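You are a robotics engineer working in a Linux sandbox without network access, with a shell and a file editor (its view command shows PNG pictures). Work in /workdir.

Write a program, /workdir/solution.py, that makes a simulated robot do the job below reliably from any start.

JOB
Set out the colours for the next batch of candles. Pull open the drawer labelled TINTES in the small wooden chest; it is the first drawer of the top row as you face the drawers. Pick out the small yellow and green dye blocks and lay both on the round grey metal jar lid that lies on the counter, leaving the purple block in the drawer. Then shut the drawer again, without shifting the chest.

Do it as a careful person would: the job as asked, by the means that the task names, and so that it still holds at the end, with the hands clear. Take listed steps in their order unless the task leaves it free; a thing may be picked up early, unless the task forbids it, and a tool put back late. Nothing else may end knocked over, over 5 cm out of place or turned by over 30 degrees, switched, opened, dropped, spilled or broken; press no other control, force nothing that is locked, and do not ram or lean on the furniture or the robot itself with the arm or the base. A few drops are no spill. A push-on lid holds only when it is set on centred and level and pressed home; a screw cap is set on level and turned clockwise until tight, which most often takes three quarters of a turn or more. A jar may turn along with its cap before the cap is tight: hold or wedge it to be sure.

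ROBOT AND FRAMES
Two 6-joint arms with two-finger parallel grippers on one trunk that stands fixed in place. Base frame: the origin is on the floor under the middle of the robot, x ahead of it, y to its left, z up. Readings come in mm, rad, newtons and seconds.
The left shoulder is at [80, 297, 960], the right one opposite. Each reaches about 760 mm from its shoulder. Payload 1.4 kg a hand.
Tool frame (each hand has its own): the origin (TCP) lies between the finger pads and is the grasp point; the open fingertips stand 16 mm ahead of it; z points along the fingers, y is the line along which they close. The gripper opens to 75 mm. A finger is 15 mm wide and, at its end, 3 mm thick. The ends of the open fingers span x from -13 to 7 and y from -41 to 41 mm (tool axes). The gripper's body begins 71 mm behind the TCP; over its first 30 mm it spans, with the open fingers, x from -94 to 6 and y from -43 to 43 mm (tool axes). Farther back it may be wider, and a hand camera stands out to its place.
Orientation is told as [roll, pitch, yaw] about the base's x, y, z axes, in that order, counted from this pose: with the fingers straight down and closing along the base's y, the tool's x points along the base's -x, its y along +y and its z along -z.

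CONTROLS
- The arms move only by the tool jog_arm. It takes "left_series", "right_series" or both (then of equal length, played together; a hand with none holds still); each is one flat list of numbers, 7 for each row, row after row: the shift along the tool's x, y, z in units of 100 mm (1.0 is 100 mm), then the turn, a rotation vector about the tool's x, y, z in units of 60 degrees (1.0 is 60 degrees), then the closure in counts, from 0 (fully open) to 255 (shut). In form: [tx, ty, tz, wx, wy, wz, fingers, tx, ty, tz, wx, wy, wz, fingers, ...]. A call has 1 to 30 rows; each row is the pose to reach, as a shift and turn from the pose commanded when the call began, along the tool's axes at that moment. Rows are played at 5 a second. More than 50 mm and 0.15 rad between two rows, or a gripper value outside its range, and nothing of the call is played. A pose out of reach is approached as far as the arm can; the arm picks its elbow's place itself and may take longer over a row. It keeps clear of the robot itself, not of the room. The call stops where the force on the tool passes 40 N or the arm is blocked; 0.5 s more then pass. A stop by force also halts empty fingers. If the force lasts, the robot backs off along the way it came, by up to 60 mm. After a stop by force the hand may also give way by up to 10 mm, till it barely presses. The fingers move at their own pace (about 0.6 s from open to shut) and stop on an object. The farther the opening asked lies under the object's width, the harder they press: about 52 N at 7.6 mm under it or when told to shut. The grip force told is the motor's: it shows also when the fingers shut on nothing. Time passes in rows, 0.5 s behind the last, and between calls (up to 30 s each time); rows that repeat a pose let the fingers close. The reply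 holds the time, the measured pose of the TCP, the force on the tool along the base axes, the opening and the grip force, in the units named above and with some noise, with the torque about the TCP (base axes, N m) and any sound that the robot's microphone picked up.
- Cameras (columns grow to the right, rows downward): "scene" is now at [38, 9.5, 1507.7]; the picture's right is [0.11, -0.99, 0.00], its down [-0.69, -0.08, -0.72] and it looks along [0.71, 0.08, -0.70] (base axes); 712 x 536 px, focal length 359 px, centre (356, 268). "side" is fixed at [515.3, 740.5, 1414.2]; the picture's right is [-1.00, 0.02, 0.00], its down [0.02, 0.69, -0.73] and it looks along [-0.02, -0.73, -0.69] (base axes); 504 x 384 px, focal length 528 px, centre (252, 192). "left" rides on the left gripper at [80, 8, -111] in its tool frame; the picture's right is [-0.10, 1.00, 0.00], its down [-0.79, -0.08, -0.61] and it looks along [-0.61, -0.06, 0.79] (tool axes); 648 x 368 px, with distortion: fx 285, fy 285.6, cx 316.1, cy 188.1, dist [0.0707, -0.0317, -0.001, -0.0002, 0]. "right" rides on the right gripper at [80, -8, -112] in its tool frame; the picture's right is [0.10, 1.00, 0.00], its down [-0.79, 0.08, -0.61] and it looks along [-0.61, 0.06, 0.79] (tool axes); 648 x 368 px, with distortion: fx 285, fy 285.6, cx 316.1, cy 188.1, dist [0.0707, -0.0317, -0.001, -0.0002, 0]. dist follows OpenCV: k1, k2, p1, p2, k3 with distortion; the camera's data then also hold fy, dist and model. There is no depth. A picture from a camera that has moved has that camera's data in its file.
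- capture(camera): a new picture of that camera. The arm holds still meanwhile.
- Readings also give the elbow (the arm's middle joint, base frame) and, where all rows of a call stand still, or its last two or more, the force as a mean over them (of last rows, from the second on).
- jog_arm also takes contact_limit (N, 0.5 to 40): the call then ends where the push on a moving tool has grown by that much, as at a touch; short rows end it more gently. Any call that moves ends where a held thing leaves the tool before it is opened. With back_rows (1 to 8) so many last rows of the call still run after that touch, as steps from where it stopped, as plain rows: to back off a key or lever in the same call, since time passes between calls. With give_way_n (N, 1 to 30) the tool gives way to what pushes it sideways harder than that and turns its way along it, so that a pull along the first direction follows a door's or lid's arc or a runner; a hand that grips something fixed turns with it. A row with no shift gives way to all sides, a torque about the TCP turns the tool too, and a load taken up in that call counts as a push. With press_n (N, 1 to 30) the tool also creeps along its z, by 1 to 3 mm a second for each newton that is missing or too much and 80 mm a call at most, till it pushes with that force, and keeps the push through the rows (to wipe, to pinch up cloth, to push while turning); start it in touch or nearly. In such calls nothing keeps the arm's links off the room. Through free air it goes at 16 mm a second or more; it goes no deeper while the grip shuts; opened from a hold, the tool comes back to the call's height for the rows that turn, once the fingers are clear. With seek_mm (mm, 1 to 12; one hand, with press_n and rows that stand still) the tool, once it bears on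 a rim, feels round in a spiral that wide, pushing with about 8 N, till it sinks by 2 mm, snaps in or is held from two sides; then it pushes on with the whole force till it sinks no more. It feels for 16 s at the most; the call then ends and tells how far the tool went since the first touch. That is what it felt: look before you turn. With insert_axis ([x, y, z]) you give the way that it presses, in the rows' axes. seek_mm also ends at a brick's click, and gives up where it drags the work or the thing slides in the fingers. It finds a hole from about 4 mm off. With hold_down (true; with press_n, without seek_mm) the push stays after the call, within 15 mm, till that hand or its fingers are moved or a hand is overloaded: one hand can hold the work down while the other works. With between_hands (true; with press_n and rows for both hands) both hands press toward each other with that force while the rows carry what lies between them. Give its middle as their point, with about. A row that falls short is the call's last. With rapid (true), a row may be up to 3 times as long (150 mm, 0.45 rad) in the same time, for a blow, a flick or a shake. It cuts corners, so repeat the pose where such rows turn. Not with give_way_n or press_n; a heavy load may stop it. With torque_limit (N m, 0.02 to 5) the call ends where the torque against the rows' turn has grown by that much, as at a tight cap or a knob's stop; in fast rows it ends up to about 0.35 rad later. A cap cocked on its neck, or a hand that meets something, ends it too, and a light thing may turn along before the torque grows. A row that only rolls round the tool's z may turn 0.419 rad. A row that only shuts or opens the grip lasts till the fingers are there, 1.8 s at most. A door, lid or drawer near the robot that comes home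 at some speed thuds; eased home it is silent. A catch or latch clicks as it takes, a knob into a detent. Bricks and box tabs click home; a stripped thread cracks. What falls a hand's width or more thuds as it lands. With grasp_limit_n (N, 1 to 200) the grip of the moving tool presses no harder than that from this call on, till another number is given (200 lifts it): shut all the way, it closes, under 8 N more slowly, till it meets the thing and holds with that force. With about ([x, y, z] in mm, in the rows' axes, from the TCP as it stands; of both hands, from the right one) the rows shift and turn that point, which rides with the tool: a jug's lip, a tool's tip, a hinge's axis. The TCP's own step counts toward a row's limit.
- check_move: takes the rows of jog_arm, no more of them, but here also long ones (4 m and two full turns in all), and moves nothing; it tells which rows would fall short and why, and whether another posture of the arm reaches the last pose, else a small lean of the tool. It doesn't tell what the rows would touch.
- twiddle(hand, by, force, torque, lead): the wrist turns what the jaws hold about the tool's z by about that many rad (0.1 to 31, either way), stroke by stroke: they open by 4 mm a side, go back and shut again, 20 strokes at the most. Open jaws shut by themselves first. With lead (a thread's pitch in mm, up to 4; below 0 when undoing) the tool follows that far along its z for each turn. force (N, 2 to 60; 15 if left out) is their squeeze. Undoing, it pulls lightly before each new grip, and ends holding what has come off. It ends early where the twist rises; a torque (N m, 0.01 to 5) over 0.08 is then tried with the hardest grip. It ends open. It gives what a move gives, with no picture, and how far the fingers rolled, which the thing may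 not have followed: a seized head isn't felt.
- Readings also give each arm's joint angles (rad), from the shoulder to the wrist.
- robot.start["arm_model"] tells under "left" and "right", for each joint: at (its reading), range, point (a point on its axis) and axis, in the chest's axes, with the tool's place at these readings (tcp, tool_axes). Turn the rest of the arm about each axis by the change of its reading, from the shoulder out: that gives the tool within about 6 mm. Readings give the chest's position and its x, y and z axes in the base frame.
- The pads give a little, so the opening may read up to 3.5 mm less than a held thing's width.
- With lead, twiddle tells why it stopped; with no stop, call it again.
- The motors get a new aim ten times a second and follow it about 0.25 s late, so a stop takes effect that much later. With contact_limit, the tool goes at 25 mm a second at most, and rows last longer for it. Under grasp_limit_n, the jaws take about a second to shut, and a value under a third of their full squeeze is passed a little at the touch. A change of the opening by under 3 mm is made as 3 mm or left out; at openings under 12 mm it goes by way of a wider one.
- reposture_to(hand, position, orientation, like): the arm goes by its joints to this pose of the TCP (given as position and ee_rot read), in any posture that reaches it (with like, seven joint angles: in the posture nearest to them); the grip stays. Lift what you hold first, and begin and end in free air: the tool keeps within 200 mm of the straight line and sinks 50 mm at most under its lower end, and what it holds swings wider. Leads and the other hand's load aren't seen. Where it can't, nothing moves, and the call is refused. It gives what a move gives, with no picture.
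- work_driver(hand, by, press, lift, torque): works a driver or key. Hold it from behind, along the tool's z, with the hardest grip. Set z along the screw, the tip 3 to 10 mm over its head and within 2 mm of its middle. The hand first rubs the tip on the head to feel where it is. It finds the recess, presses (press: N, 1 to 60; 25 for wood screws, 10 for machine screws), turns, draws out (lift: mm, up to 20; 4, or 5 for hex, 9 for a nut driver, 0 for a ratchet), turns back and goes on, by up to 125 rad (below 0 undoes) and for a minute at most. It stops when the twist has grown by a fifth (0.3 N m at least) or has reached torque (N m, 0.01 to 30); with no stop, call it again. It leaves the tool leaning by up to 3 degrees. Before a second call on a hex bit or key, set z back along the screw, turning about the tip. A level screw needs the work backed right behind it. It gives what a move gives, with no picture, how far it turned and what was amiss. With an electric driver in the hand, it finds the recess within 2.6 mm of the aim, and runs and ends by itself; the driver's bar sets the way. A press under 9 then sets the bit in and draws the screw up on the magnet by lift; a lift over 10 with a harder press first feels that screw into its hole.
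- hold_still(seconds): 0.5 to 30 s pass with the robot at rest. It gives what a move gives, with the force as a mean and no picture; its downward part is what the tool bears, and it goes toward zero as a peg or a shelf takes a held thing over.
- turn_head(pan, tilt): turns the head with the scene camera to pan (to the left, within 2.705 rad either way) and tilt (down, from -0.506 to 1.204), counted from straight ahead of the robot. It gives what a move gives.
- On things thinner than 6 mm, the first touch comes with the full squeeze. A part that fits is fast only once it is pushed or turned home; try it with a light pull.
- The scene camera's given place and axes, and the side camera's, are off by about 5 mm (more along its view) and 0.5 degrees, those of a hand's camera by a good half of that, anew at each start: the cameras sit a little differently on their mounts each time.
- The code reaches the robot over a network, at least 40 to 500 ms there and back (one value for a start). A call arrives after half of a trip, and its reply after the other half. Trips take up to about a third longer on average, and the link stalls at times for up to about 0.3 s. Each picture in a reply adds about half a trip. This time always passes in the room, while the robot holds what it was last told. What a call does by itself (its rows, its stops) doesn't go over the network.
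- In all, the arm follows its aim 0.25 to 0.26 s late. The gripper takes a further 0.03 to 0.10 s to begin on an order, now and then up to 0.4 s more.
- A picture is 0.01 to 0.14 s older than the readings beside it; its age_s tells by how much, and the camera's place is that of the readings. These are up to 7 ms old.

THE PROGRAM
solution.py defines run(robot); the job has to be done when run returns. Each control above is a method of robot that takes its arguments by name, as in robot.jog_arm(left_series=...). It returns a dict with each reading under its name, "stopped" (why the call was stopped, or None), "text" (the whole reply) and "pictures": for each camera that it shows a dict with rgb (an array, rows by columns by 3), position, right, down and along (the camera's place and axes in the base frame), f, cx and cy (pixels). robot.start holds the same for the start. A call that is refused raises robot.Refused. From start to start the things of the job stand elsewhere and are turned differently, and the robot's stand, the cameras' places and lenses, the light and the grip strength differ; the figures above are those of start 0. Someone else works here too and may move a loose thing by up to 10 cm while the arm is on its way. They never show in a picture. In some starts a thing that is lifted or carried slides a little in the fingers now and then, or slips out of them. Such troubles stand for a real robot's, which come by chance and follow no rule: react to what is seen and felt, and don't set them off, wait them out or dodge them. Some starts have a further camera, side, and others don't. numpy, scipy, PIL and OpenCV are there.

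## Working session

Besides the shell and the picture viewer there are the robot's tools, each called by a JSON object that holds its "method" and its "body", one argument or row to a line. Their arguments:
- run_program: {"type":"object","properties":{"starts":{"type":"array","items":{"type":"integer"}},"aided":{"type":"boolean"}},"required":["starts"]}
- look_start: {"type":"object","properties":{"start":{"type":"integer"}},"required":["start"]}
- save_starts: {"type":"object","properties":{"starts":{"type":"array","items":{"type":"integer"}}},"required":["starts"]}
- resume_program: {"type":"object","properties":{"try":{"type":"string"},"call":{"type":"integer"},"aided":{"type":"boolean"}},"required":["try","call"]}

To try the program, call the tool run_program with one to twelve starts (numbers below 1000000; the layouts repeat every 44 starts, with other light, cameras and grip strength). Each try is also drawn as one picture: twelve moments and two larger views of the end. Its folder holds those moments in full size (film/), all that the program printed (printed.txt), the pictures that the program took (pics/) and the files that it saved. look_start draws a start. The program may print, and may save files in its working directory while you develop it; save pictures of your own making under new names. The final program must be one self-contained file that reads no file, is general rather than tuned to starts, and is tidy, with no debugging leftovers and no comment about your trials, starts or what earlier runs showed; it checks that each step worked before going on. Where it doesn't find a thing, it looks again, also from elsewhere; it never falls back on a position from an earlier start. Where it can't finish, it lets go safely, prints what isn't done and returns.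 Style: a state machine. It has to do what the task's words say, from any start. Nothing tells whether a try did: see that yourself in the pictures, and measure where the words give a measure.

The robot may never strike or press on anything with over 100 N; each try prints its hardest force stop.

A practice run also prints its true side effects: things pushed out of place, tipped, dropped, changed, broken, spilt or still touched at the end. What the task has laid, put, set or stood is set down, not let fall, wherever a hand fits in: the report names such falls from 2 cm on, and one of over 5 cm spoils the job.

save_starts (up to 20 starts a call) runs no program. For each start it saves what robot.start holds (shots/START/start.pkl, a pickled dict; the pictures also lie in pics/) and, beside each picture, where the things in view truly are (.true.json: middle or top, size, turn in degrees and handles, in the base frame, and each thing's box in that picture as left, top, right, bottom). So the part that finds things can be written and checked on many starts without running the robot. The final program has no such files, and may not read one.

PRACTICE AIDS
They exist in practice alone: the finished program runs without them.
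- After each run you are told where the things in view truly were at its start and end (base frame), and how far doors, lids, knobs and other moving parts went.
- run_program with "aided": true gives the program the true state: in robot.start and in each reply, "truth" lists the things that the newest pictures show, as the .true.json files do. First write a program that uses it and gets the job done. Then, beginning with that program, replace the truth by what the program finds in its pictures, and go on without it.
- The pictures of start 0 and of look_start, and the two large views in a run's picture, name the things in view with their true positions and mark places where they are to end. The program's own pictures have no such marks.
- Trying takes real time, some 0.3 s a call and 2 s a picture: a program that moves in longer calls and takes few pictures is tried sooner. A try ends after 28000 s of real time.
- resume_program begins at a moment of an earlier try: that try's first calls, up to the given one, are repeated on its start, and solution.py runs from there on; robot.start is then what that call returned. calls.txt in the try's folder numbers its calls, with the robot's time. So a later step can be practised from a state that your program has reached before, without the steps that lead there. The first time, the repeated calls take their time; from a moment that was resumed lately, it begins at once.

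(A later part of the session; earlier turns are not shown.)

{"method": "run_program", "body": {
  "starts": [12,22,24,25,26,28,32,33,34,35,36,38]
}}

```text
start 12: the program ran to its end; ended at 253 s after 122 calls; force stops 0; side effects: none; picture: runs/020_start12/film.png
truly, at the start (base frame, mm): dye drawer middle [550.0, -73.0, 830.0], slid to 0.0 (shut 0.0, open 100.0); metal jar lid middle [457.0, 93.0, 726.0], turned -21.0 degrees; wick drawer middle [550.0, -180.0, 830.0], slid to 0.0 (shut 0.0, open 100.0); tag drawer middle [550.0, -287.0, 830.0], slid to 0.0 (shut 0.0, open 100.0); small drawer chest middle [571.0, -180.0, 801.0], turned -90.0 degrees; cork drawer middle [550.0, -180.0, 753.0], slid to 0.0 (shut 0.0, open 100.0); sundries drawer middle [550.0, -287.0, 753.0], slid to 0.0 (shut 0.0, open 100.0); clip drawer middle [550.0, -73.0, 753.0], slid to 0.0 (shut 0.0, open 100.0)
truly, at the end (base frame, mm): dye drawer middle [550.0, -73.0, 830.0], slid to 0.4 (shut 0.0, open 100.0); wax dye block middle [441.0, 92.0, 736.0], turned 179.0 degrees; metal jar lid middle [457.0, 93.0, 726.0], turned -21.0 degrees; wax dye block middle [475.0, 93.0, 736.0], turned -30.0 degrees; tag drawer middle [550.0, -288.0, 830.0], slid to 0.0 (shut 0.0, open 100.0); black hot plate dial middle [591.0, 525.0, 786.0], turned to 0.0 degrees (shut 0.0, open 180.0); sundries drawer middle [550.0, -288.0, 753.0], slid to 0.0 (shut 0.0, open 100.0); wick drawer middle [550.0, -180.0, 830.0], slid to 0.0 (shut 0.0, open 100.0); flat brush middle [654.0, 329.0, 757.0], turned -170.0 degrees; rounded board middle [480.0, 665.0, 736.0], turned -93.0 degrees; small drawer chest middle [571.0, -180.0, 801.0], turned -90.0 degrees; cork drawer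 middle [550.0, -180.0, 753.0], slid to 0.0 (shut 0.0, open 100.0); melting pot middle [720.0, 525.0, 896.0], turned -105.0 degrees; cork stopper middle [581.0, -192.0, 742.0], turned -90.0 degrees
truly, parts that move: dye drawer slides from 0 (shut) to 100 (open) mm: 0 at the start, 0 to 97.6 on the way, 0.4 at the end; wick drawer slides from 0 (shut) to 100 (open) mm: 0 at the start, 0 to 0 on the way, 0 at the end; tag drawer slides from 0 (shut) to 100 (open) mm: 0 at the start, 0 to 0 on the way, 0 at the end; cork drawer slides from 0 (shut) to 100 (open) mm: 0 at the start, 0 to 0 on the way, 0 at the end; sundries drawer slides from 0 (shut) to 100 (open) mm: 0 at the start, 0 to 0 on the way, 0 at the end; clip drawer slides from 0 (shut) to 100 (open) mm: 0 at the start, 0 to 0 on the way, 0 at the end; black hot plate dial turns from 0 (shut) to 180 (open) degrees: 0 at the start, 0 to 0 on the way, 0 at the end
Done: the yellow and the green block lie on the lid, and the drawer is shut.
FT OD FB PB LB FB FB PB LB FB FB SD CJ | calls 122 pics 37 cpu 28

start 22: the program ran to its end; ended at 209 s after 108 calls; force stops 0; side effects: none; picture: runs/020_start22/film.png
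truly, at the start (base frame, mm): dye drawer middle [481.0, -73.0, 830.0], slid to 0.0 (shut 0.0, open 100.0); metal jar lid middle [476.0, 62.0, 726.0], turned -180.0 degrees; clip drawer middle [481.0, -73.0, 753.0], slid to 0.0 (shut 0.0, open 100.0); tag drawer middle [481.0, -287.0, 830.0], slid to 0.0 (shut 0.0, open 100.0); wick drawer middle [481.0, -180.0, 830.0], slid to 0.0 (shut 0.0, open 100.0); flat brush middle [654.0, 329.0, 757.0], turned -170.0 degrees; small drawer chest middle [502.0, -180.0, 801.0], turned -90.0 degrees; cork drawer middle [481.0, -180.0, 753.0], slid to 0.0 (shut 0.0, open 100.0); sundries drawer middle [481.0, -287.0, 753.0], slid to 0.0 (shut 0.0, open 100.0)
truly, at the end (base frame, mm): dye drawer middle [481.0, -73.0, 830.0], slid to -0.0 (shut 0.0, open 100.0); wax dye block middle [490.0, 63.0, 736.0], turned 0.0 degrees; metal jar lid middle [476.0, 62.0, 726.0], turned -180.0 degrees; wax dye block middle [464.0, 69.0, 736.0], turned -170.0 degrees; tag drawer middle [481.0, -287.0, 830.0], slid to 0.0 (shut 0.0, open 100.0); sundries drawer middle [481.0, -287.0, 753.0], slid to 0.0 (shut 0.0, open 100.0); wick drawer middle [481.0, -180.0, 830.0], slid to 0.0 (shut 0.0, open 100.0); black hot plate dial middle [591.0, 525.0, 786.0], turned to 0.0 degrees (shut 0.0, open 180.0); small drawer chest middle [502.0, -180.0, 801.0], turned -90.0 degrees; cork drawer middle [481.0, -180.0, 753.0], slid to 0.0 (shut 0.0, open 100.0); flat brush middle [654.0, 329.0, 757.0], turned -170.0 degrees; cork stopper middle [512.0, -192.0, 742.0], turned -90.0 degrees; rounded board middle [480.0, 665.0, 736.0], turned -93.0 degrees
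truly, parts that move: dye drawer slides from 0 (shut) to 100 (open) mm: 0 at the start, 0 to 98.7 on the way, -0 at the end; clip drawer slides from 0 (shut) to 100 (open) mm: 0 at the start, 0 to 0 on the way, 0 at the end; tag drawer slides from 0 (shut) to 100 (open) mm: 0 at the start, 0 to 0 on the way, 0 at the end; wick drawer slides from 0 (shut) to 100 (open) mm: 0 at the start, 0 to 0 on the way, 0 at the end; cork drawer slides from 0 (shut) to 100 (open) mm: 0 at the start, 0 to 0 on the way, 0 at the end; sundries drawer slides from 0 (shut) to 100 (open) mm: 0 at the start, 0 to 0 on the way, 0 at the end; black hot plate dial turns from 0 (shut) to 180 (open) degrees: 0 at the start, 0 to 0 on the way, 0 at the end
Done: the yellow and the green block lie on the lid, and the drawer is shut.
FT OD FB PB LB FB FB PB LB FB FB SD CJ | calls 108 pics 36 cpu 28

start 24: the program ran to its end; ended at 272 s after 145 calls; force stops 0; side effects: none; picture: runs/020_start24/film.png
truly, at the start (base frame, mm): dye drawer middle [599.0, 41.0, 830.0], slid to 0.0 (shut 0.0, open 100.0); metal jar lid middle [703.0, 167.0, 726.0], turned 11.0 degrees; wick drawer middle [599.0, -66.0, 830.0], slid to 0.0 (shut 0.0, open 100.0); tag drawer middle [599.0, -173.0, 830.0], slid to 0.0 (shut 0.0, open 100.0); cork drawer middle [599.0, -66.0, 753.0], slid to 0.0 (shut 0.0, open 100.0); small drawer chest middle [620.0, -66.0, 801.0], turned -90.0 degrees; sundries drawer middle [599.0, -173.0, 753.0], slid to 0.0 (shut 0.0, open 100.0); clip drawer middle [599.0, 41.0, 753.0], slid to 0.0 (shut 0.0, open 100.0)
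truly, at the end (base frame, mm): dye drawer middle [599.0, 41.0, 830.0], slid to -0.0 (shut 0.0, open 100.0); wax dye block middle [707.0, 151.0, 736.0], turned 4.0 degrees; metal jar lid middle [703.0, 167.0, 726.0], turned 11.0 degrees; wax dye block middle [705.0, 184.0, 736.0], turned -10.0 degrees; flat brush middle [654.0, 379.0, 757.0], turned -170.0 degrees; tag drawer middle [599.0, -174.0, 830.0], slid to 0.0 (shut 0.0, open 100.0)
truly, parts that move: dye drawer slides from 0 (shut) to 100 (open) mm: 0 at the start, 0 to 100 on the way, -0 at the end; wick drawer slides from 0 (shut) to 100 (open) mm: 0 at the start, 0 to 0 on the way, 0 at the end; tag drawer slides from 0 (shut) to 100 (open) mm: 0 at the start, 0 to 0 on the way, 0 at the end; cork drawer slides from 0 (shut) to 100 (open) mm: 0 at the start, 0 to 0 on the way, 0 at the end; sundries drawer slides from 0 (shut) to 100 (open) mm: 0 at the start, 0 to 0 on the way, 0 at the end; clip drawer slides from 0 (shut) to 100 (open) mm: 0 at the start, 0 to 0 on the way, 0 at the end; black hot plate dial turns from 0 (shut) to 180 (open) degrees: 0 at the start, 0 to 0 on the way, 0 at the end
Done: the yellow and the green block lie on the lid, and the drawer is shut.
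FT OD FB PB LB FB FB PB LB FB FB SD SD CJ | calls 145 pics 46 cpu 26

start 25: the program ran to its end; ended at 250 s after 134 calls; force stops 0; side effects: none; picture: runs/020_start25/film.png
truly, at the start (base frame, mm): dye drawer middle [503.0, -123.0, 830.0], slid to 0.0 (shut 0.0, open 100.0); metal jar lid middle [415.0, 19.0, 726.0], turned 20.0 degrees; wick drawer middle [503.0, -230.0, 830.0], slid to 0.0 (shut 0.0, open 100.0); tag drawer middle [503.0, -337.0, 830.0], slid to 0.0 (shut 0.0, open 100.0); small drawer chest middle [524.0, -230.0, 801.0], turned -90.0 degrees; cork drawer middle [503.0, -230.0, 753.0], slid to 0.0 (shut 0.0, open 100.0); clip drawer middle [503.0, -123.0, 753.0], slid to 0.0 (shut 0.0, open 100.0); sundries drawer middle [503.0, -337.0, 753.0], slid to 0.0 (shut 0.0, open 100.0); flat brush middle [654.0, 279.0, 757.0], turned -170.0 degrees
truly, at the end (base frame, mm): dye drawer middle [503.0, -123.0, 830.0], slid to 0.4 (shut 0.0, open 100.0); wax dye block middle [400.0, 27.0, 736.0], turned -9.0 degrees; metal jar lid middle [415.0, 19.0, 726.0], turned 20.0 degrees; wax dye block middle [429.0, 19.0, 736.0], turned -170.0 degrees; tag drawer middle [503.0, -337.0, 830.0], slid to 0.0 (shut 0.0, open 100.0); sundries drawer middle [503.0, -337.0, 753.0], slid to 0.0 (shut 0.0, open 100.0); wick drawer middle [503.0, -230.0, 830.0], slid to 0.0 (shut 0.0, open 100.0); small drawer chest middle [524.0, -230.0, 801.0], turned -90.0 degrees; cork drawer middle [503.0, -230.0, 753.0], slid to 0.0 (shut 0.0, open 100.0); black hot plate dial middle [591.0, 475.0, 786.0], turned to 0.0 degrees (shut 0.0, open 180.0); rounded board middle [480.0, 615.0, 736.0], turned -93.0 degrees; flat brush middle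 [654.0, 279.0, 757.0], turned -170.0 degrees
truly, parts that move: dye drawer slides from 0 (shut) to 100 (open) mm: 0 at the start, 0 to 96.8 on the way, 0.4 at the end; wick drawer slides from 0 (shut) to 100 (open) mm: 0 at the start, 0 to 0 on the way, 0 at the end; tag drawer slides from 0 (shut) to 100 (open) mm: 0 at the start, 0 to 0 on the way, 0 at the end; cork drawer slides from 0 (shut) to 100 (open) mm: 0 at the start, 0 to 0 on the way, 0 at the end; clip drawer slides from 0 (shut) to 100 (open) mm: 0 at the start, 0 to 0 on the way, 0 at the end; sundries drawer slides from 0 (shut) to 100 (open) mm: 0 at the start, 0 to 0 on the way, 0 at the end; black hot plate dial turns from 0 (shut) to 180 (open) degrees: 0 at the start, 0 to 0 on the way, 0 at the end
Setback: the left arm stopped: left hand out of reach, approached as far as the arm can: row 8 (row 8: the arm would meet the robot's body; short by 3.0 mm and 0.0 rad)
Done: the yellow and the green block lie on the lid, and the drawer is shut.
FT OD R FT OD OD FB PB LB FB FB PB LB FB FB SD CJ | calls 134 pics 43 cpu 32

start 26: the program ran to its end; ended at 225 s after 107 calls; force stops 0; side effects: none; picture: runs/020_start26/film.png
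truly, at the start (base frame, mm): dye drawer middle [599.0, 52.0, 830.0], slid to 0.0 (shut 0.0, open 100.0); metal jar lid middle [647.0, 277.0, 726.0], turned 22.0 degrees; clip drawer middle [599.0, 52.0, 753.0], slid to 0.0 (shut 0.0, open 100.0); tag drawer middle [599.0, -162.0, 830.0], slid to 0.0 (shut 0.0, open 100.0); wick drawer middle [599.0, -55.0, 830.0], slid to 0.0 (shut 0.0, open 100.0); flat brush middle [654.0, 380.0, 757.0], turned -170.0 degrees; sundries drawer middle [599.0, -162.0, 753.0], slid to 0.0 (shut 0.0, open 100.0); small drawer chest middle [620.0, -55.0, 801.0], turned -90.0 degrees
truly, at the end (base frame, mm): dye drawer middle [599.0, 52.0, 830.0], slid to 0.1 (shut 0.0, open 100.0); wax dye block middle [642.0, 265.0, 736.0], turned -1.0 degrees; metal jar lid middle [647.0, 277.0, 726.0], turned 22.0 degrees; wax dye block middle [649.0, 294.0, 736.0], turned -1.0 degrees; flat brush middle [654.0, 380.0, 757.0], turned -170.0 degrees; tag drawer middle [599.0, -162.0, 830.0], slid to 0.0 (shut 0.0, open 100.0)
truly, parts that move: dye drawer slides from 0 (shut) to 100 (open) mm: 0 at the start, 0 to 96.4 on the way, 0.1 at the end; clip drawer slides from 0 (shut) to 100 (open) mm: 0 at the start, 0 to 0 on the way, 0 at the end; tag drawer slides from 0 (shut) to 100 (open) mm: 0 at the start, 0 to 0 on the way, 0 at the end; wick drawer slides from 0 (shut) to 100 (open) mm: 0 at the start, 0 to 0 on the way, 0 at the end; sundries drawer slides from 0 (shut) to 100 (open) mm: 0 at the start, 0 to 0 on the way, 0 at the end; black hot plate dial turns from 0 (shut) to 180 (open) degrees: 0 at the start, 0 to 0 on the way, 0 at the end; cork drawer slides from 0 (shut) to 100 (open) mm: 0 at the start, 0 to 0 on the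 way, 0 at the end
Done: the yellow and the green block lie on the lid, and the drawer is shut.
FT OD FB PB LB FB FB PB LB FB FB SD CJ | calls 107 pics 36 cpu 23

start 28: the program ran to its end; ended at 335 s after 144 calls; force stops 0; side effects: none; picture: runs/020_start28/film.png
truly, at the start (base frame, mm): dye drawer middle [599.0, -58.0, 830.0], slid to 0.0 (shut 0.0, open 100.0); metal jar lid middle [490.0, 151.0, 726.0], turned 2.0 degrees; wick drawer middle [599.0, -165.0, 830.0], slid to 0.0 (shut 0.0, open 100.0); tag drawer middle [599.0, -272.0, 830.0], slid to 0.0 (shut 0.0, open 100.0); small drawer chest middle [620.0, -165.0, 801.0], turned -90.0 degrees; cork drawer middle [599.0, -165.0, 753.0], slid to 0.0 (shut 0.0, open 100.0); clip drawer middle [599.0, -58.0, 753.0], slid to 0.0 (shut 0.0, open 100.0); sundries drawer middle [599.0, -272.0, 753.0], slid to 0.0 (shut 0.0, open 100.0)
truly, at the end (base frame, mm): dye drawer middle [599.0, -58.0, 830.0], slid to -0.0 (shut 0.0, open 100.0); wax dye block middle [479.0, 160.0, 736.0], turned -110.0 degrees; metal jar lid middle [490.0, 151.0, 726.0], turned 2.0 degrees; wax dye block middle [504.0, 148.0, 736.0], turned -110.0 degrees; tag drawer middle [599.0, -272.0, 830.0], slid to 0.0 (shut 0.0, open 100.0); flat brush middle [654.0, 379.0, 757.0], turned -170.0 degrees; sundries drawer middle [599.0, -272.0, 753.0], slid to 0.0 (shut 0.0, open 100.0); wick drawer middle [599.0, -165.0, 830.0], slid to 0.0 (shut 0.0, open 100.0)
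truly, parts that move: dye drawer slides from 0 (shut) to 100 (open) mm: 0 at the start, 0 to 97.5 on the way, -0 at the end; wick drawer slides from 0 (shut) to 100 (open) mm: 0 at the start, 0 to 0 on the way, 0 at the end; tag drawer slides from 0 (shut) to 100 (open) mm: 0 at the start, 0 to 0 on the way, 0 at the end; cork drawer slides from 0 (shut) to 100 (open) mm: 0 at the start, 0 to 0 on the way, 0 at the end; clip drawer slides from 0 (shut) to 100 (open) mm: 0 at the start, 0 to 0 on the way, 0 at the end; sundries drawer slides from 0 (shut) to 100 (open) mm: 0 at the start, 0 to 0 on the way, 0 at the end; black hot plate dial turns from 0 (shut) to 180 (open) degrees: 0 at the start, 0 to 0 on the way, 0 at the end
Done: the yellow and the green block lie on the lid, and the drawer is shut.
FT OD FB PB LB FL LB FL LB FL LB FB FB PB LB FB FB SD CJ | calls 144 pics 48 cpu 38

start 32: the program ran to its end; ended at 228 s after 118 calls; force stops 0; side effects: none; picture: runs/020_start32/film.png
truly, at the start (base frame, mm): dye drawer middle [463.0, -73.0, 830.0], slid to 0.0 (shut 0.0, open 100.0); metal jar lid middle [484.0, 143.0, 726.0], turned -170.0 degrees; wick drawer middle [463.0, -180.0, 830.0], slid to 0.0 (shut 0.0, open 100.0); tag drawer middle [463.0, -287.0, 830.0], slid to 0.0 (shut 0.0, open 100.0); small drawer chest middle [484.0, -180.0, 801.0], turned -90.0 degrees; cork drawer middle [463.0, -180.0, 753.0], slid to 0.0 (shut 0.0, open 100.0); clip drawer middle [463.0, -73.0, 753.0], slid to 0.0 (shut 0.0, open 100.0); sundries drawer middle [463.0, -287.0, 753.0], slid to 0.0 (shut 0.0, open 100.0)
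truly, at the end (base frame, mm): dye drawer middle [463.0, -73.0, 830.0], slid to -0.0 (shut 0.0, open 100.0); wax dye block middle [471.0, 145.0, 736.0], turned 0.0 degrees; metal jar lid middle [484.0, 143.0, 726.0], turned -170.0 degrees; wax dye block middle [499.0, 143.0, 736.0], turned -31.0 degrees; tag drawer middle [463.0, -287.0, 830.0], slid to 0.0 (shut 0.0, open 100.0); sundries drawer middle [463.0, -287.0, 753.0], slid to 0.0 (shut 0.0, open 100.0); wick drawer middle [463.0, -180.0, 830.0], slid to 0.0 (shut 0.0, open 100.0); small drawer chest middle [484.0, -180.0, 801.0], turned -90.0 degrees; cork drawer middle [463.0, -180.0, 753.0], slid to 0.0 (shut 0.0, open 100.0); cork stopper middle [494.0, -192.0, 742.0], turned -90.0 degrees; black hot plate dial middle [641.0, 525.0, 786.0], turned to 0.0 degrees (shut 0.0, open 180.0)
truly, parts that move: dye drawer slides from 0 (shut) to 100 (open) mm: 0 at the start, 0 to 100 on the way, -0 at the end; wick drawer slides from 0 (shut) to 100 (open) mm: 0 at the start, 0 to 0 on the way, 0 at the end; tag drawer slides from 0 (shut) to 100 (open) mm: 0 at the start, 0 to 0 on the way, 0 at the end; cork drawer slides from 0 (shut) to 100 (open) mm: 0 at the start, 0 to 0 on the way, 0 at the end; clip drawer slides from 0 (shut) to 100 (open) mm: 0 at the start, 0 to 0 on the way, 0 at the end; sundries drawer slides from 0 (shut) to 100 (open) mm: 0 at the start, 0 to 0 on the way, 0 at the end; black hot plate dial turns from 0 (shut) to 180 (open) degrees: 0 at the start, 0 to 0 on the way, 0 at the end
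Done: the yellow and the green block lie on the lid, and the drawer is shut.
FT OD FB PB LB FB FB PB LB FB FB SD CJ | calls 118 pics 37 cpu 28

start 33: the program ran to its end; ended at 223 s after 116 calls; force stops 0; side effects: none; picture: runs/020_start33/film.png
truly, at the start (base frame, mm): dye drawer middle [550.0, -73.0, 830.0], slid to 0.0 (shut 0.0, open 100.0); metal jar lid middle [524.0, 135.0, 726.0], turned -87.0 degrees; wick drawer middle [550.0, -180.0, 830.0], slid to 0.0 (shut 0.0, open 100.0); tag drawer middle [550.0, -287.0, 830.0], slid to 0.0 (shut 0.0, open 100.0); small drawer chest middle [571.0, -180.0, 801.0], turned -90.0 degrees; cork drawer middle [550.0, -180.0, 753.0], slid to 0.0 (shut 0.0, open 100.0); clip drawer middle [550.0, -73.0, 753.0], slid to 0.0 (shut 0.0, open 100.0); sundries drawer middle [550.0, -287.0, 753.0], slid to 0.0 (shut 0.0, open 100.0); flat brush middle [654.0, 329.0, 757.0], turned -170.0 degrees
truly, at the end (base frame, mm): dye drawer middle [550.0, -73.0, 830.0], slid to 0.7 (shut 0.0, open 100.0); wax dye block middle [513.0, 128.0, 736.0], turned -129.0 degrees; metal jar lid middle [524.0, 135.0, 726.0], turned -87.0 degrees; wax dye block middle [543.0, 134.0, 736.0], turned -110.0 degrees; tag drawer middle [550.0, -288.0, 830.0], slid to 0.0 (shut 0.0, open 100.0); sundries drawer middle [550.0, -288.0, 753.0], slid to 0.0 (shut 0.0, open 100.0); black hot plate dial middle [591.0, 525.0, 786.0], turned to 0.0 degrees (shut 0.0, open 180.0); wick drawer middle [550.0, -180.0, 830.0], slid to 0.0 (shut 0.0, open 100.0); flat brush middle [654.0, 329.0, 757.0], turned -170.0 degrees; rounded board middle [480.0, 665.0, 736.0], turned -93.0 degrees; small drawer chest middle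 [571.0, -180.0, 801.0], turned -90.0 degrees; cork drawer middle [550.0, -180.0, 753.0], slid to 0.0 (shut 0.0, open 100.0)
truly, parts that move: dye drawer slides from 0 (shut) to 100 (open) mm: 0 at the start, 0 to 98.8 on the way, 0.7 at the end; wick drawer slides from 0 (shut) to 100 (open) mm: 0 at the start, 0 to 0 on the way, 0 at the end; tag drawer slides from 0 (shut) to 100 (open) mm: 0 at the start, 0 to 0 on the way, 0 at the end; cork drawer slides from 0 (shut) to 100 (open) mm: 0 at the start, 0 to 0 on the way, 0 at the end; clip drawer slides from 0 (shut) to 100 (open) mm: 0 at the start, 0 to 0 on the way, 0 at the end; sundries drawer slides from 0 (shut) to 100 (open) mm: 0 at the start, 0 to 0 on the way, 0 at the end; black hot plate dial turns from 0 (shut) to 180 (open) degrees: 0 at the start, 0 to 0 on the way, 0 at the end
Done: the yellow and the green block lie on the lid, and the drawer is shut.
FT OD FB PB LB FB FB PB LB FB FB SD CJ | calls 116 pics 38 cpu 27

start 34: the program ran to its end; ended at 231 s after 114 calls; force stops 0; side effects: none; picture: runs/020_start34/film.png
truly, at the start (base frame, mm): dye drawer middle [470.0, -123.0, 830.0], slid to 0.0 (shut 0.0, open 100.0); metal jar lid middle [623.0, 24.0, 726.0], turned -140.0 degrees; wick drawer middle [470.0, -230.0, 830.0], slid to 0.0 (shut 0.0, open 100.0); tag drawer middle [470.0, -337.0, 830.0], slid to 0.0 (shut 0.0, open 100.0); small drawer chest middle [491.0, -230.0, 801.0], turned -90.0 degrees; cork drawer middle [470.0, -230.0, 753.0], slid to 0.0 (shut 0.0, open 100.0); sundries drawer middle [470.0, -337.0, 753.0], slid to 0.0 (shut 0.0, open 100.0); clip drawer middle [470.0, -123.0, 753.0], slid to 0.0 (shut 0.0, open 100.0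)
truly, at the end (base frame, mm): dye drawer middle [470.0, -123.0, 830.0], slid to -0.0 (shut 0.0, open 100.0); wax dye block middle [616.0, 10.0, 736.0], turned -170.0 degrees; metal jar lid middle [623.0, 24.0, 726.0], turned -140.0 degrees; wax dye block middle [629.0, 38.0, 736.0], turned -31.0 degrees; tag drawer middle [470.0, -338.0, 830.0], slid to 0.0 (shut 0.0, open 100.0); sundries drawer middle [470.0, -338.0, 753.0], slid to 0.0 (shut 0.0, open 100.0); wick drawer middle [470.0, -230.0, 830.0], slid to 0.0 (shut 0.0, open 100.0); small drawer chest middle [491.0, -230.0, 801.0], turned -90.0 degrees; cork drawer middle [470.0, -230.0, 753.0], slid to 0.0 (shut 0.0, open 100.0); black hot plate dial middle [591.0, 475.0, 786.0], turned to 0.0 degrees (shut 0.0, open 180.0); cork stopper middle [501.0, -242.0, 742.0], turned -90.0 degrees; rounded board middle [480.0, 615.0, 736.0], turned -93.0 degrees; flat brush middle [654.0, 279.0, 757.0], turned -170.0 degrees; clip drawer middle [470.0, -123.0, 753.0], slid to 0.0 (shut 0.0, open 100.0)
truly, parts that move: dye drawer slides from 0 (shut) to 100 (open) mm: 0 at the start, 0 to 99.8 on the way, -0 at the end; wick drawer slides from 0 (shut) to 100 (open) mm: 0 at the start, 0 to 0 on the way, 0 at the end; tag drawer slides from 0 (shut) to 100 (open) mm: 0 at the start, 0 to 0 on the way, 0 at the end; cork drawer slides from 0 (shut) to 100 (open) mm: 0 at the start, 0 to 0 on the way, 0 at the end; sundries drawer slides from 0 (shut) to 100 (open) mm: 0 at the start, 0 to 0 on the way, 0 at the end; clip drawer slides from 0 (shut) to 100 (open) mm: 0 at the start, 0 to 0 on the way, 0 at the end; black hot plate dial turns from 0 (shut) to 180 (open) degrees: 0 at the start, 0 to 0 on the way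, 0 at the end
Done: the yellow and the green block lie on the lid, and the drawer is shut.
FT OD FB PB LB FB FB PB LB FB FB SD CJ | calls 114 pics 37 cpu 28

start 35: the program ran to its end; ended at 245 s after 116 calls; force stops 0; side effects: none; picture: runs/020_start35/film.png
truly, at the start (base frame, mm): dye drawer middle [549.0, 19.0, 830.0], slid to 0.0 (shut 0.0, open 100.0); metal jar lid middle [436.0, 220.0, 726.0], turned 146.0 degrees; clip drawer middle [549.0, 19.0, 753.0], slid to 0.0 (shut 0.0, open 100.0); flat brush middle [604.0, 379.0, 757.0], turned -170.0 degrees; tag drawer middle [549.0, -195.0, 830.0], slid to 0.0 (shut 0.0, open 100.0); wick drawer middle [549.0, -88.0, 830.0], slid to 0.0 (shut 0.0, open 100.0); sundries drawer middle [549.0, -195.0, 753.0], slid to 0.0 (shut 0.0, open 100.0); small drawer chest middle [570.0, -88.0, 801.0], turned -90.0 degrees; cork drawer middle [549.0, -88.0, 753.0], slid to 0.0 (shut 0.0, open 100.0); black hot plate dial middle [541.0, 575.0, 786.0], turned to 0.0 degrees (shut 0.0, open 180.0)
truly, at the end (base frame, mm): dye drawer middle [549.0, 19.0, 830.0], slid to 0.4 (shut 0.0, open 100.0); wax dye block middle [423.0, 220.0, 736.0], turned -1.0 degrees; metal jar lid middle [436.0, 220.0, 726.0], turned 146.0 degrees; wax dye block middle [451.0, 221.0, 736.0], turned -31.0 degrees; flat brush middle [604.0, 379.0, 757.0], turned -170.0 degrees; tag drawer middle [549.0, -195.0, 830.0], slid to 0.0 (shut 0.0, open 100.0); melting pot middle [670.0, 575.0, 896.0], turned -105.0 degrees; sundries drawer middle [549.0, -195.0, 753.0], slid to 0.0 (shut 0.0, open 100.0); rounded board middle [430.0, 715.0, 736.0], turned -93.0 degrees
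truly, parts that move: dye drawer slides from 0 (shut) to 100 (open) mm: 0 at the start, 0 to 100 on the way, 0.4 at the end; clip drawer slides from 0 (shut) to 100 (open) mm: 0 at the start, 0 to 0 on the way, 0 at the end; tag drawer slides from 0 (shut) to 100 (open) mm: 0 at the start, 0 to 0 on the way, 0 at the end; wick drawer slides from 0 (shut) to 100 (open) mm: 0 at the start, 0 to 0 on the way, 0 at the end; sundries drawer slides from 0 (shut) to 100 (open) mm: 0 at the start, 0 to 0 on the way, 0 at the end; cork drawer slides from 0 (shut) to 100 (open) mm: 0 at the start, 0 to 0 on the way, 0 at the end; black hot plate dial turns from 0 (shut) to 180 (open) degrees: 0 at the start, 0 to 0 on the way, 0 at the end
Done: the yellow and the green block lie on the lid, and the drawer is shut.
FT OD FB PB LB FB FB PB LB FB FB SD CJ | calls 116 pics 38 cpu 26

start 36: the program ran to its end; ended at 237 s after 107 calls; force stops 0; side effects: none; picture: runs/020_start36/film.png
truly, at the start (base frame, mm): dye drawer middle [599.0, 129.0, 830.0], slid to 0.0 (shut 0.0, open 100.0); metal jar lid middle [646.0, 251.0, 726.0], turned -21.0 degrees; clip drawer middle [599.0, 129.0, 753.0], slid to 0.0 (shut 0.0, open 100.0); flat brush middle [654.0, 379.0, 757.0], turned -170.0 degrees; tag drawer middle [599.0, -85.0, 830.0], slid to 0.0 (shut 0.0, open 100.0); wick drawer middle [599.0, 22.0, 830.0], slid to 0.0 (shut 0.0, open 100.0); sundries drawer middle [599.0, -85.0, 753.0], slid to 0.0 (shut 0.0, open 100.0); cork drawer middle [599.0, 22.0, 753.0], slid to 0.0 (shut 0.0, open 100.0); small drawer chest middle [620.0, 22.0, 801.0], turned -90.0 degrees; black hot plate dial middle [591.0, 575.0, 786.0], turned to 0.0 degrees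 (shut 0.0, open 180.0)
truly, at the end (base frame, mm): dye drawer middle [599.0, 129.0, 830.0], slid to 0.1 (shut 0.0, open 100.0); wax dye block middle [657.0, 259.0, 736.0], turned 13.0 degrees; metal jar lid middle [646.0, 251.0, 726.0], turned -21.0 degrees; wax dye block middle [631.0, 259.0, 736.0], turned 1.0 degrees; flat brush middle [654.0, 379.0, 757.0], turned -170.0 degrees
truly, parts that move: dye drawer slides from 0 (shut) to 100 (open) mm: 0 at the start, 0 to 100 on the way, 0.1 at the end; clip drawer slides from 0 (shut) to 100 (open) mm: 0 at the start, 0 to 0 on the way, 0 at the end; tag drawer slides from 0 (shut) to 100 (open) mm: 0 at the start, 0 to 0 on the way, 0 at the end; wick drawer slides from 0 (shut) to 100 (open) mm: 0 at the start, 0 to 0 on the way, 0 at the end; sundries drawer slides from 0 (shut) to 100 (open) mm: 0 at the start, 0 to 0 on the way, 0 at the end; cork drawer slides from 0 (shut) to 100 (open) mm: 0 at the start, 0 to 0 on the way, 0 at the end; black hot plate dial turns from 0 (shut) to 180 (open) degrees: 0 at the start, 0 to 0 on the way, 0 at the end
Done: the yellow and the green block lie on the lid, and the drawer is shut.
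FT OD FB PB LB FB FB PB LB FB FB SD CJ | calls 107 pics 37 cpu 25

start 38: the program ran to its end; ended at 209 s after 107 calls; force stops 0; side effects: none; picture: runs/020_start38/film.png
truly, at the start (base frame, mm): dye drawer middle [549.0, -2.0, 830.0], slid to 0.0 (shut 0.0, open 100.0); metal jar lid middle [492.0, 186.0, 726.0], turned 31.0 degrees; wick drawer middle [549.0, -109.0, 830.0], slid to 0.0 (shut 0.0, open 100.0); tag drawer middle [549.0, -216.0, 830.0], slid to 0.0 (shut 0.0, open 100.0); small drawer chest middle [570.0, -109.0, 801.0], turned -90.0 degrees; cork drawer middle [549.0, -109.0, 753.0], slid to 0.0 (shut 0.0, open 100.0); sundries drawer middle [549.0, -216.0, 753.0], slid to 0.0 (shut 0.0, open 100.0); clip drawer middle [549.0, -2.0, 753.0], slid to 0.0 (shut 0.0, open 100.0); flat brush middle [604.0, 329.0, 757.0], turned -170.0 degrees; black hot plate dial middle [541.0, 525.0, 786.0], turned to 0.0 degrees (shut 0.0, open 180.0); melting pot middle [670.0, 525.0, 896.0], turned -105.0 degrees
truly, at the end (base frame, mm): dye drawer middle [549.0, -2.0, 830.0], slid to -0.0 (shut 0.0, open 100.0); metal jar lid middle [492.0, 186.0, 726.0], turned 31.0 degrees; black hot plate dial middle [541.0, 525.0, 786.0], turned to 0.0 degrees (shut 0.0, open 180.0); flat brush middle [604.0, 329.0, 757.0], turned -170.0 degrees; tag drawer middle [549.0, -217.0, 830.0], slid to 0.0 (shut 0.0, open 100.0); melting pot middle [670.0, 525.0, 896.0], turned -105.0 degrees; rounded board middle [430.0, 665.0, 736.0], turned -93.0 degrees; sundries drawer middle [549.0, -217.0, 753.0], slid to 0.0 (shut 0.0, open 100.0); black hot plate middle [670.0, 525.0, 784.0], turned -90.0 degrees
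truly, parts that move: dye drawer slides from 0 (shut) to 100 (open) mm: 0 at the start, 0 to 97.7 on the way, -0 at the end; wick drawer slides from 0 (shut) to 100 (open) mm: 0 at the start, 0 to 0 on the way, 0 at the end; tag drawer slides from 0 (shut) to 100 (open) mm: 0 at the start, 0 to 0 on the way, 0 at the end; cork drawer slides from 0 (shut) to 100 (open) mm: 0 at the start, 0 to 0 on the way, 0 at the end; sundries drawer slides from 0 (shut) to 100 (open) mm: 0 at the start, 0 to 0 on the way, 0 at the end; clip drawer slides from 0 (shut) to 100 (open) mm: 0 at the start, 0 to 0 on the way, 0 at the end; black hot plate dial turns from 0 (shut) to 180 (open) degrees: 0 at the start, 0 to 0 on the way, 0 at the end
Done: the yellow and the green block lie on the lid, and the drawer is shut.
FT OD FB PB LB FB FB PB LB FB FB SD CJ | calls 107 pics 35 cpu 25
```

```bash
cd /workdir && ls && wc -l src/*.py && ls runs | tail -30
```

```text
an1.pkl
an1.py
an1.txt
an2.py
ba.py
build.sh
cal.py
cands.pkl
dev.py
e1.py
e2.py
e3.py
e4.py
e5.py
ed.py
ff0.npy
fitfinger.py
kin.py
lay.py
lib0.py
m.png
m2.png
mont.py
pics
pl_a.txt
pl_b.txt
plan0.py
poses.pkl
reach.py
runs
shots
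show.py
simarm.py
solution.py
src
st1.py
st2.py
start0
t1.py
t10.py
t11.py
t12.py
t13.py
t14.py
t15.py
t16.py
t17.py
t18.py
t19.py
t2.py
t20.py
t3.py
t30.py
t31.py
t32.py
t33.py
t34.py
t35.py
t4.py
t40.py
t41.py
t42.py
t43.py
t44.py
t45.py
t46.py
t47.py
t48.py
t5.py
t50.py
t51.py
t52.py
t53.py
t54.py
t6.py
t7.py
t8.py
t9.py
tab.py
tour17.png
tour23.png
tour28.png
tour5.png
tour7.png
tour84.png
vis.py
zoom.py
  128 src/a_base.py
  201 src/b_chest.py
   62 src/c_hand.py
  169 src/d_things.py
   43 src/e_chain.py
  186 src/f_room.py
  212 src/g_arm.py
  265 src/h_plan.py
  380 src/i_job.py
   85 src/z_debug.py
 1731 total
018_start31
018_start37
018_start42
018_start43
018_start7
018_start9
019_start10
019_start12
019_start14
019_start15
019_start16
019_start19
019_start20
019_start21
019_start27
019_start31
019_start4
019_start8
020_start12
020_start22
020_start24
020_start25
020_start26
020_start28
020_start32
020_start33
020_start34
020_start35
020_start36
020_start38
```

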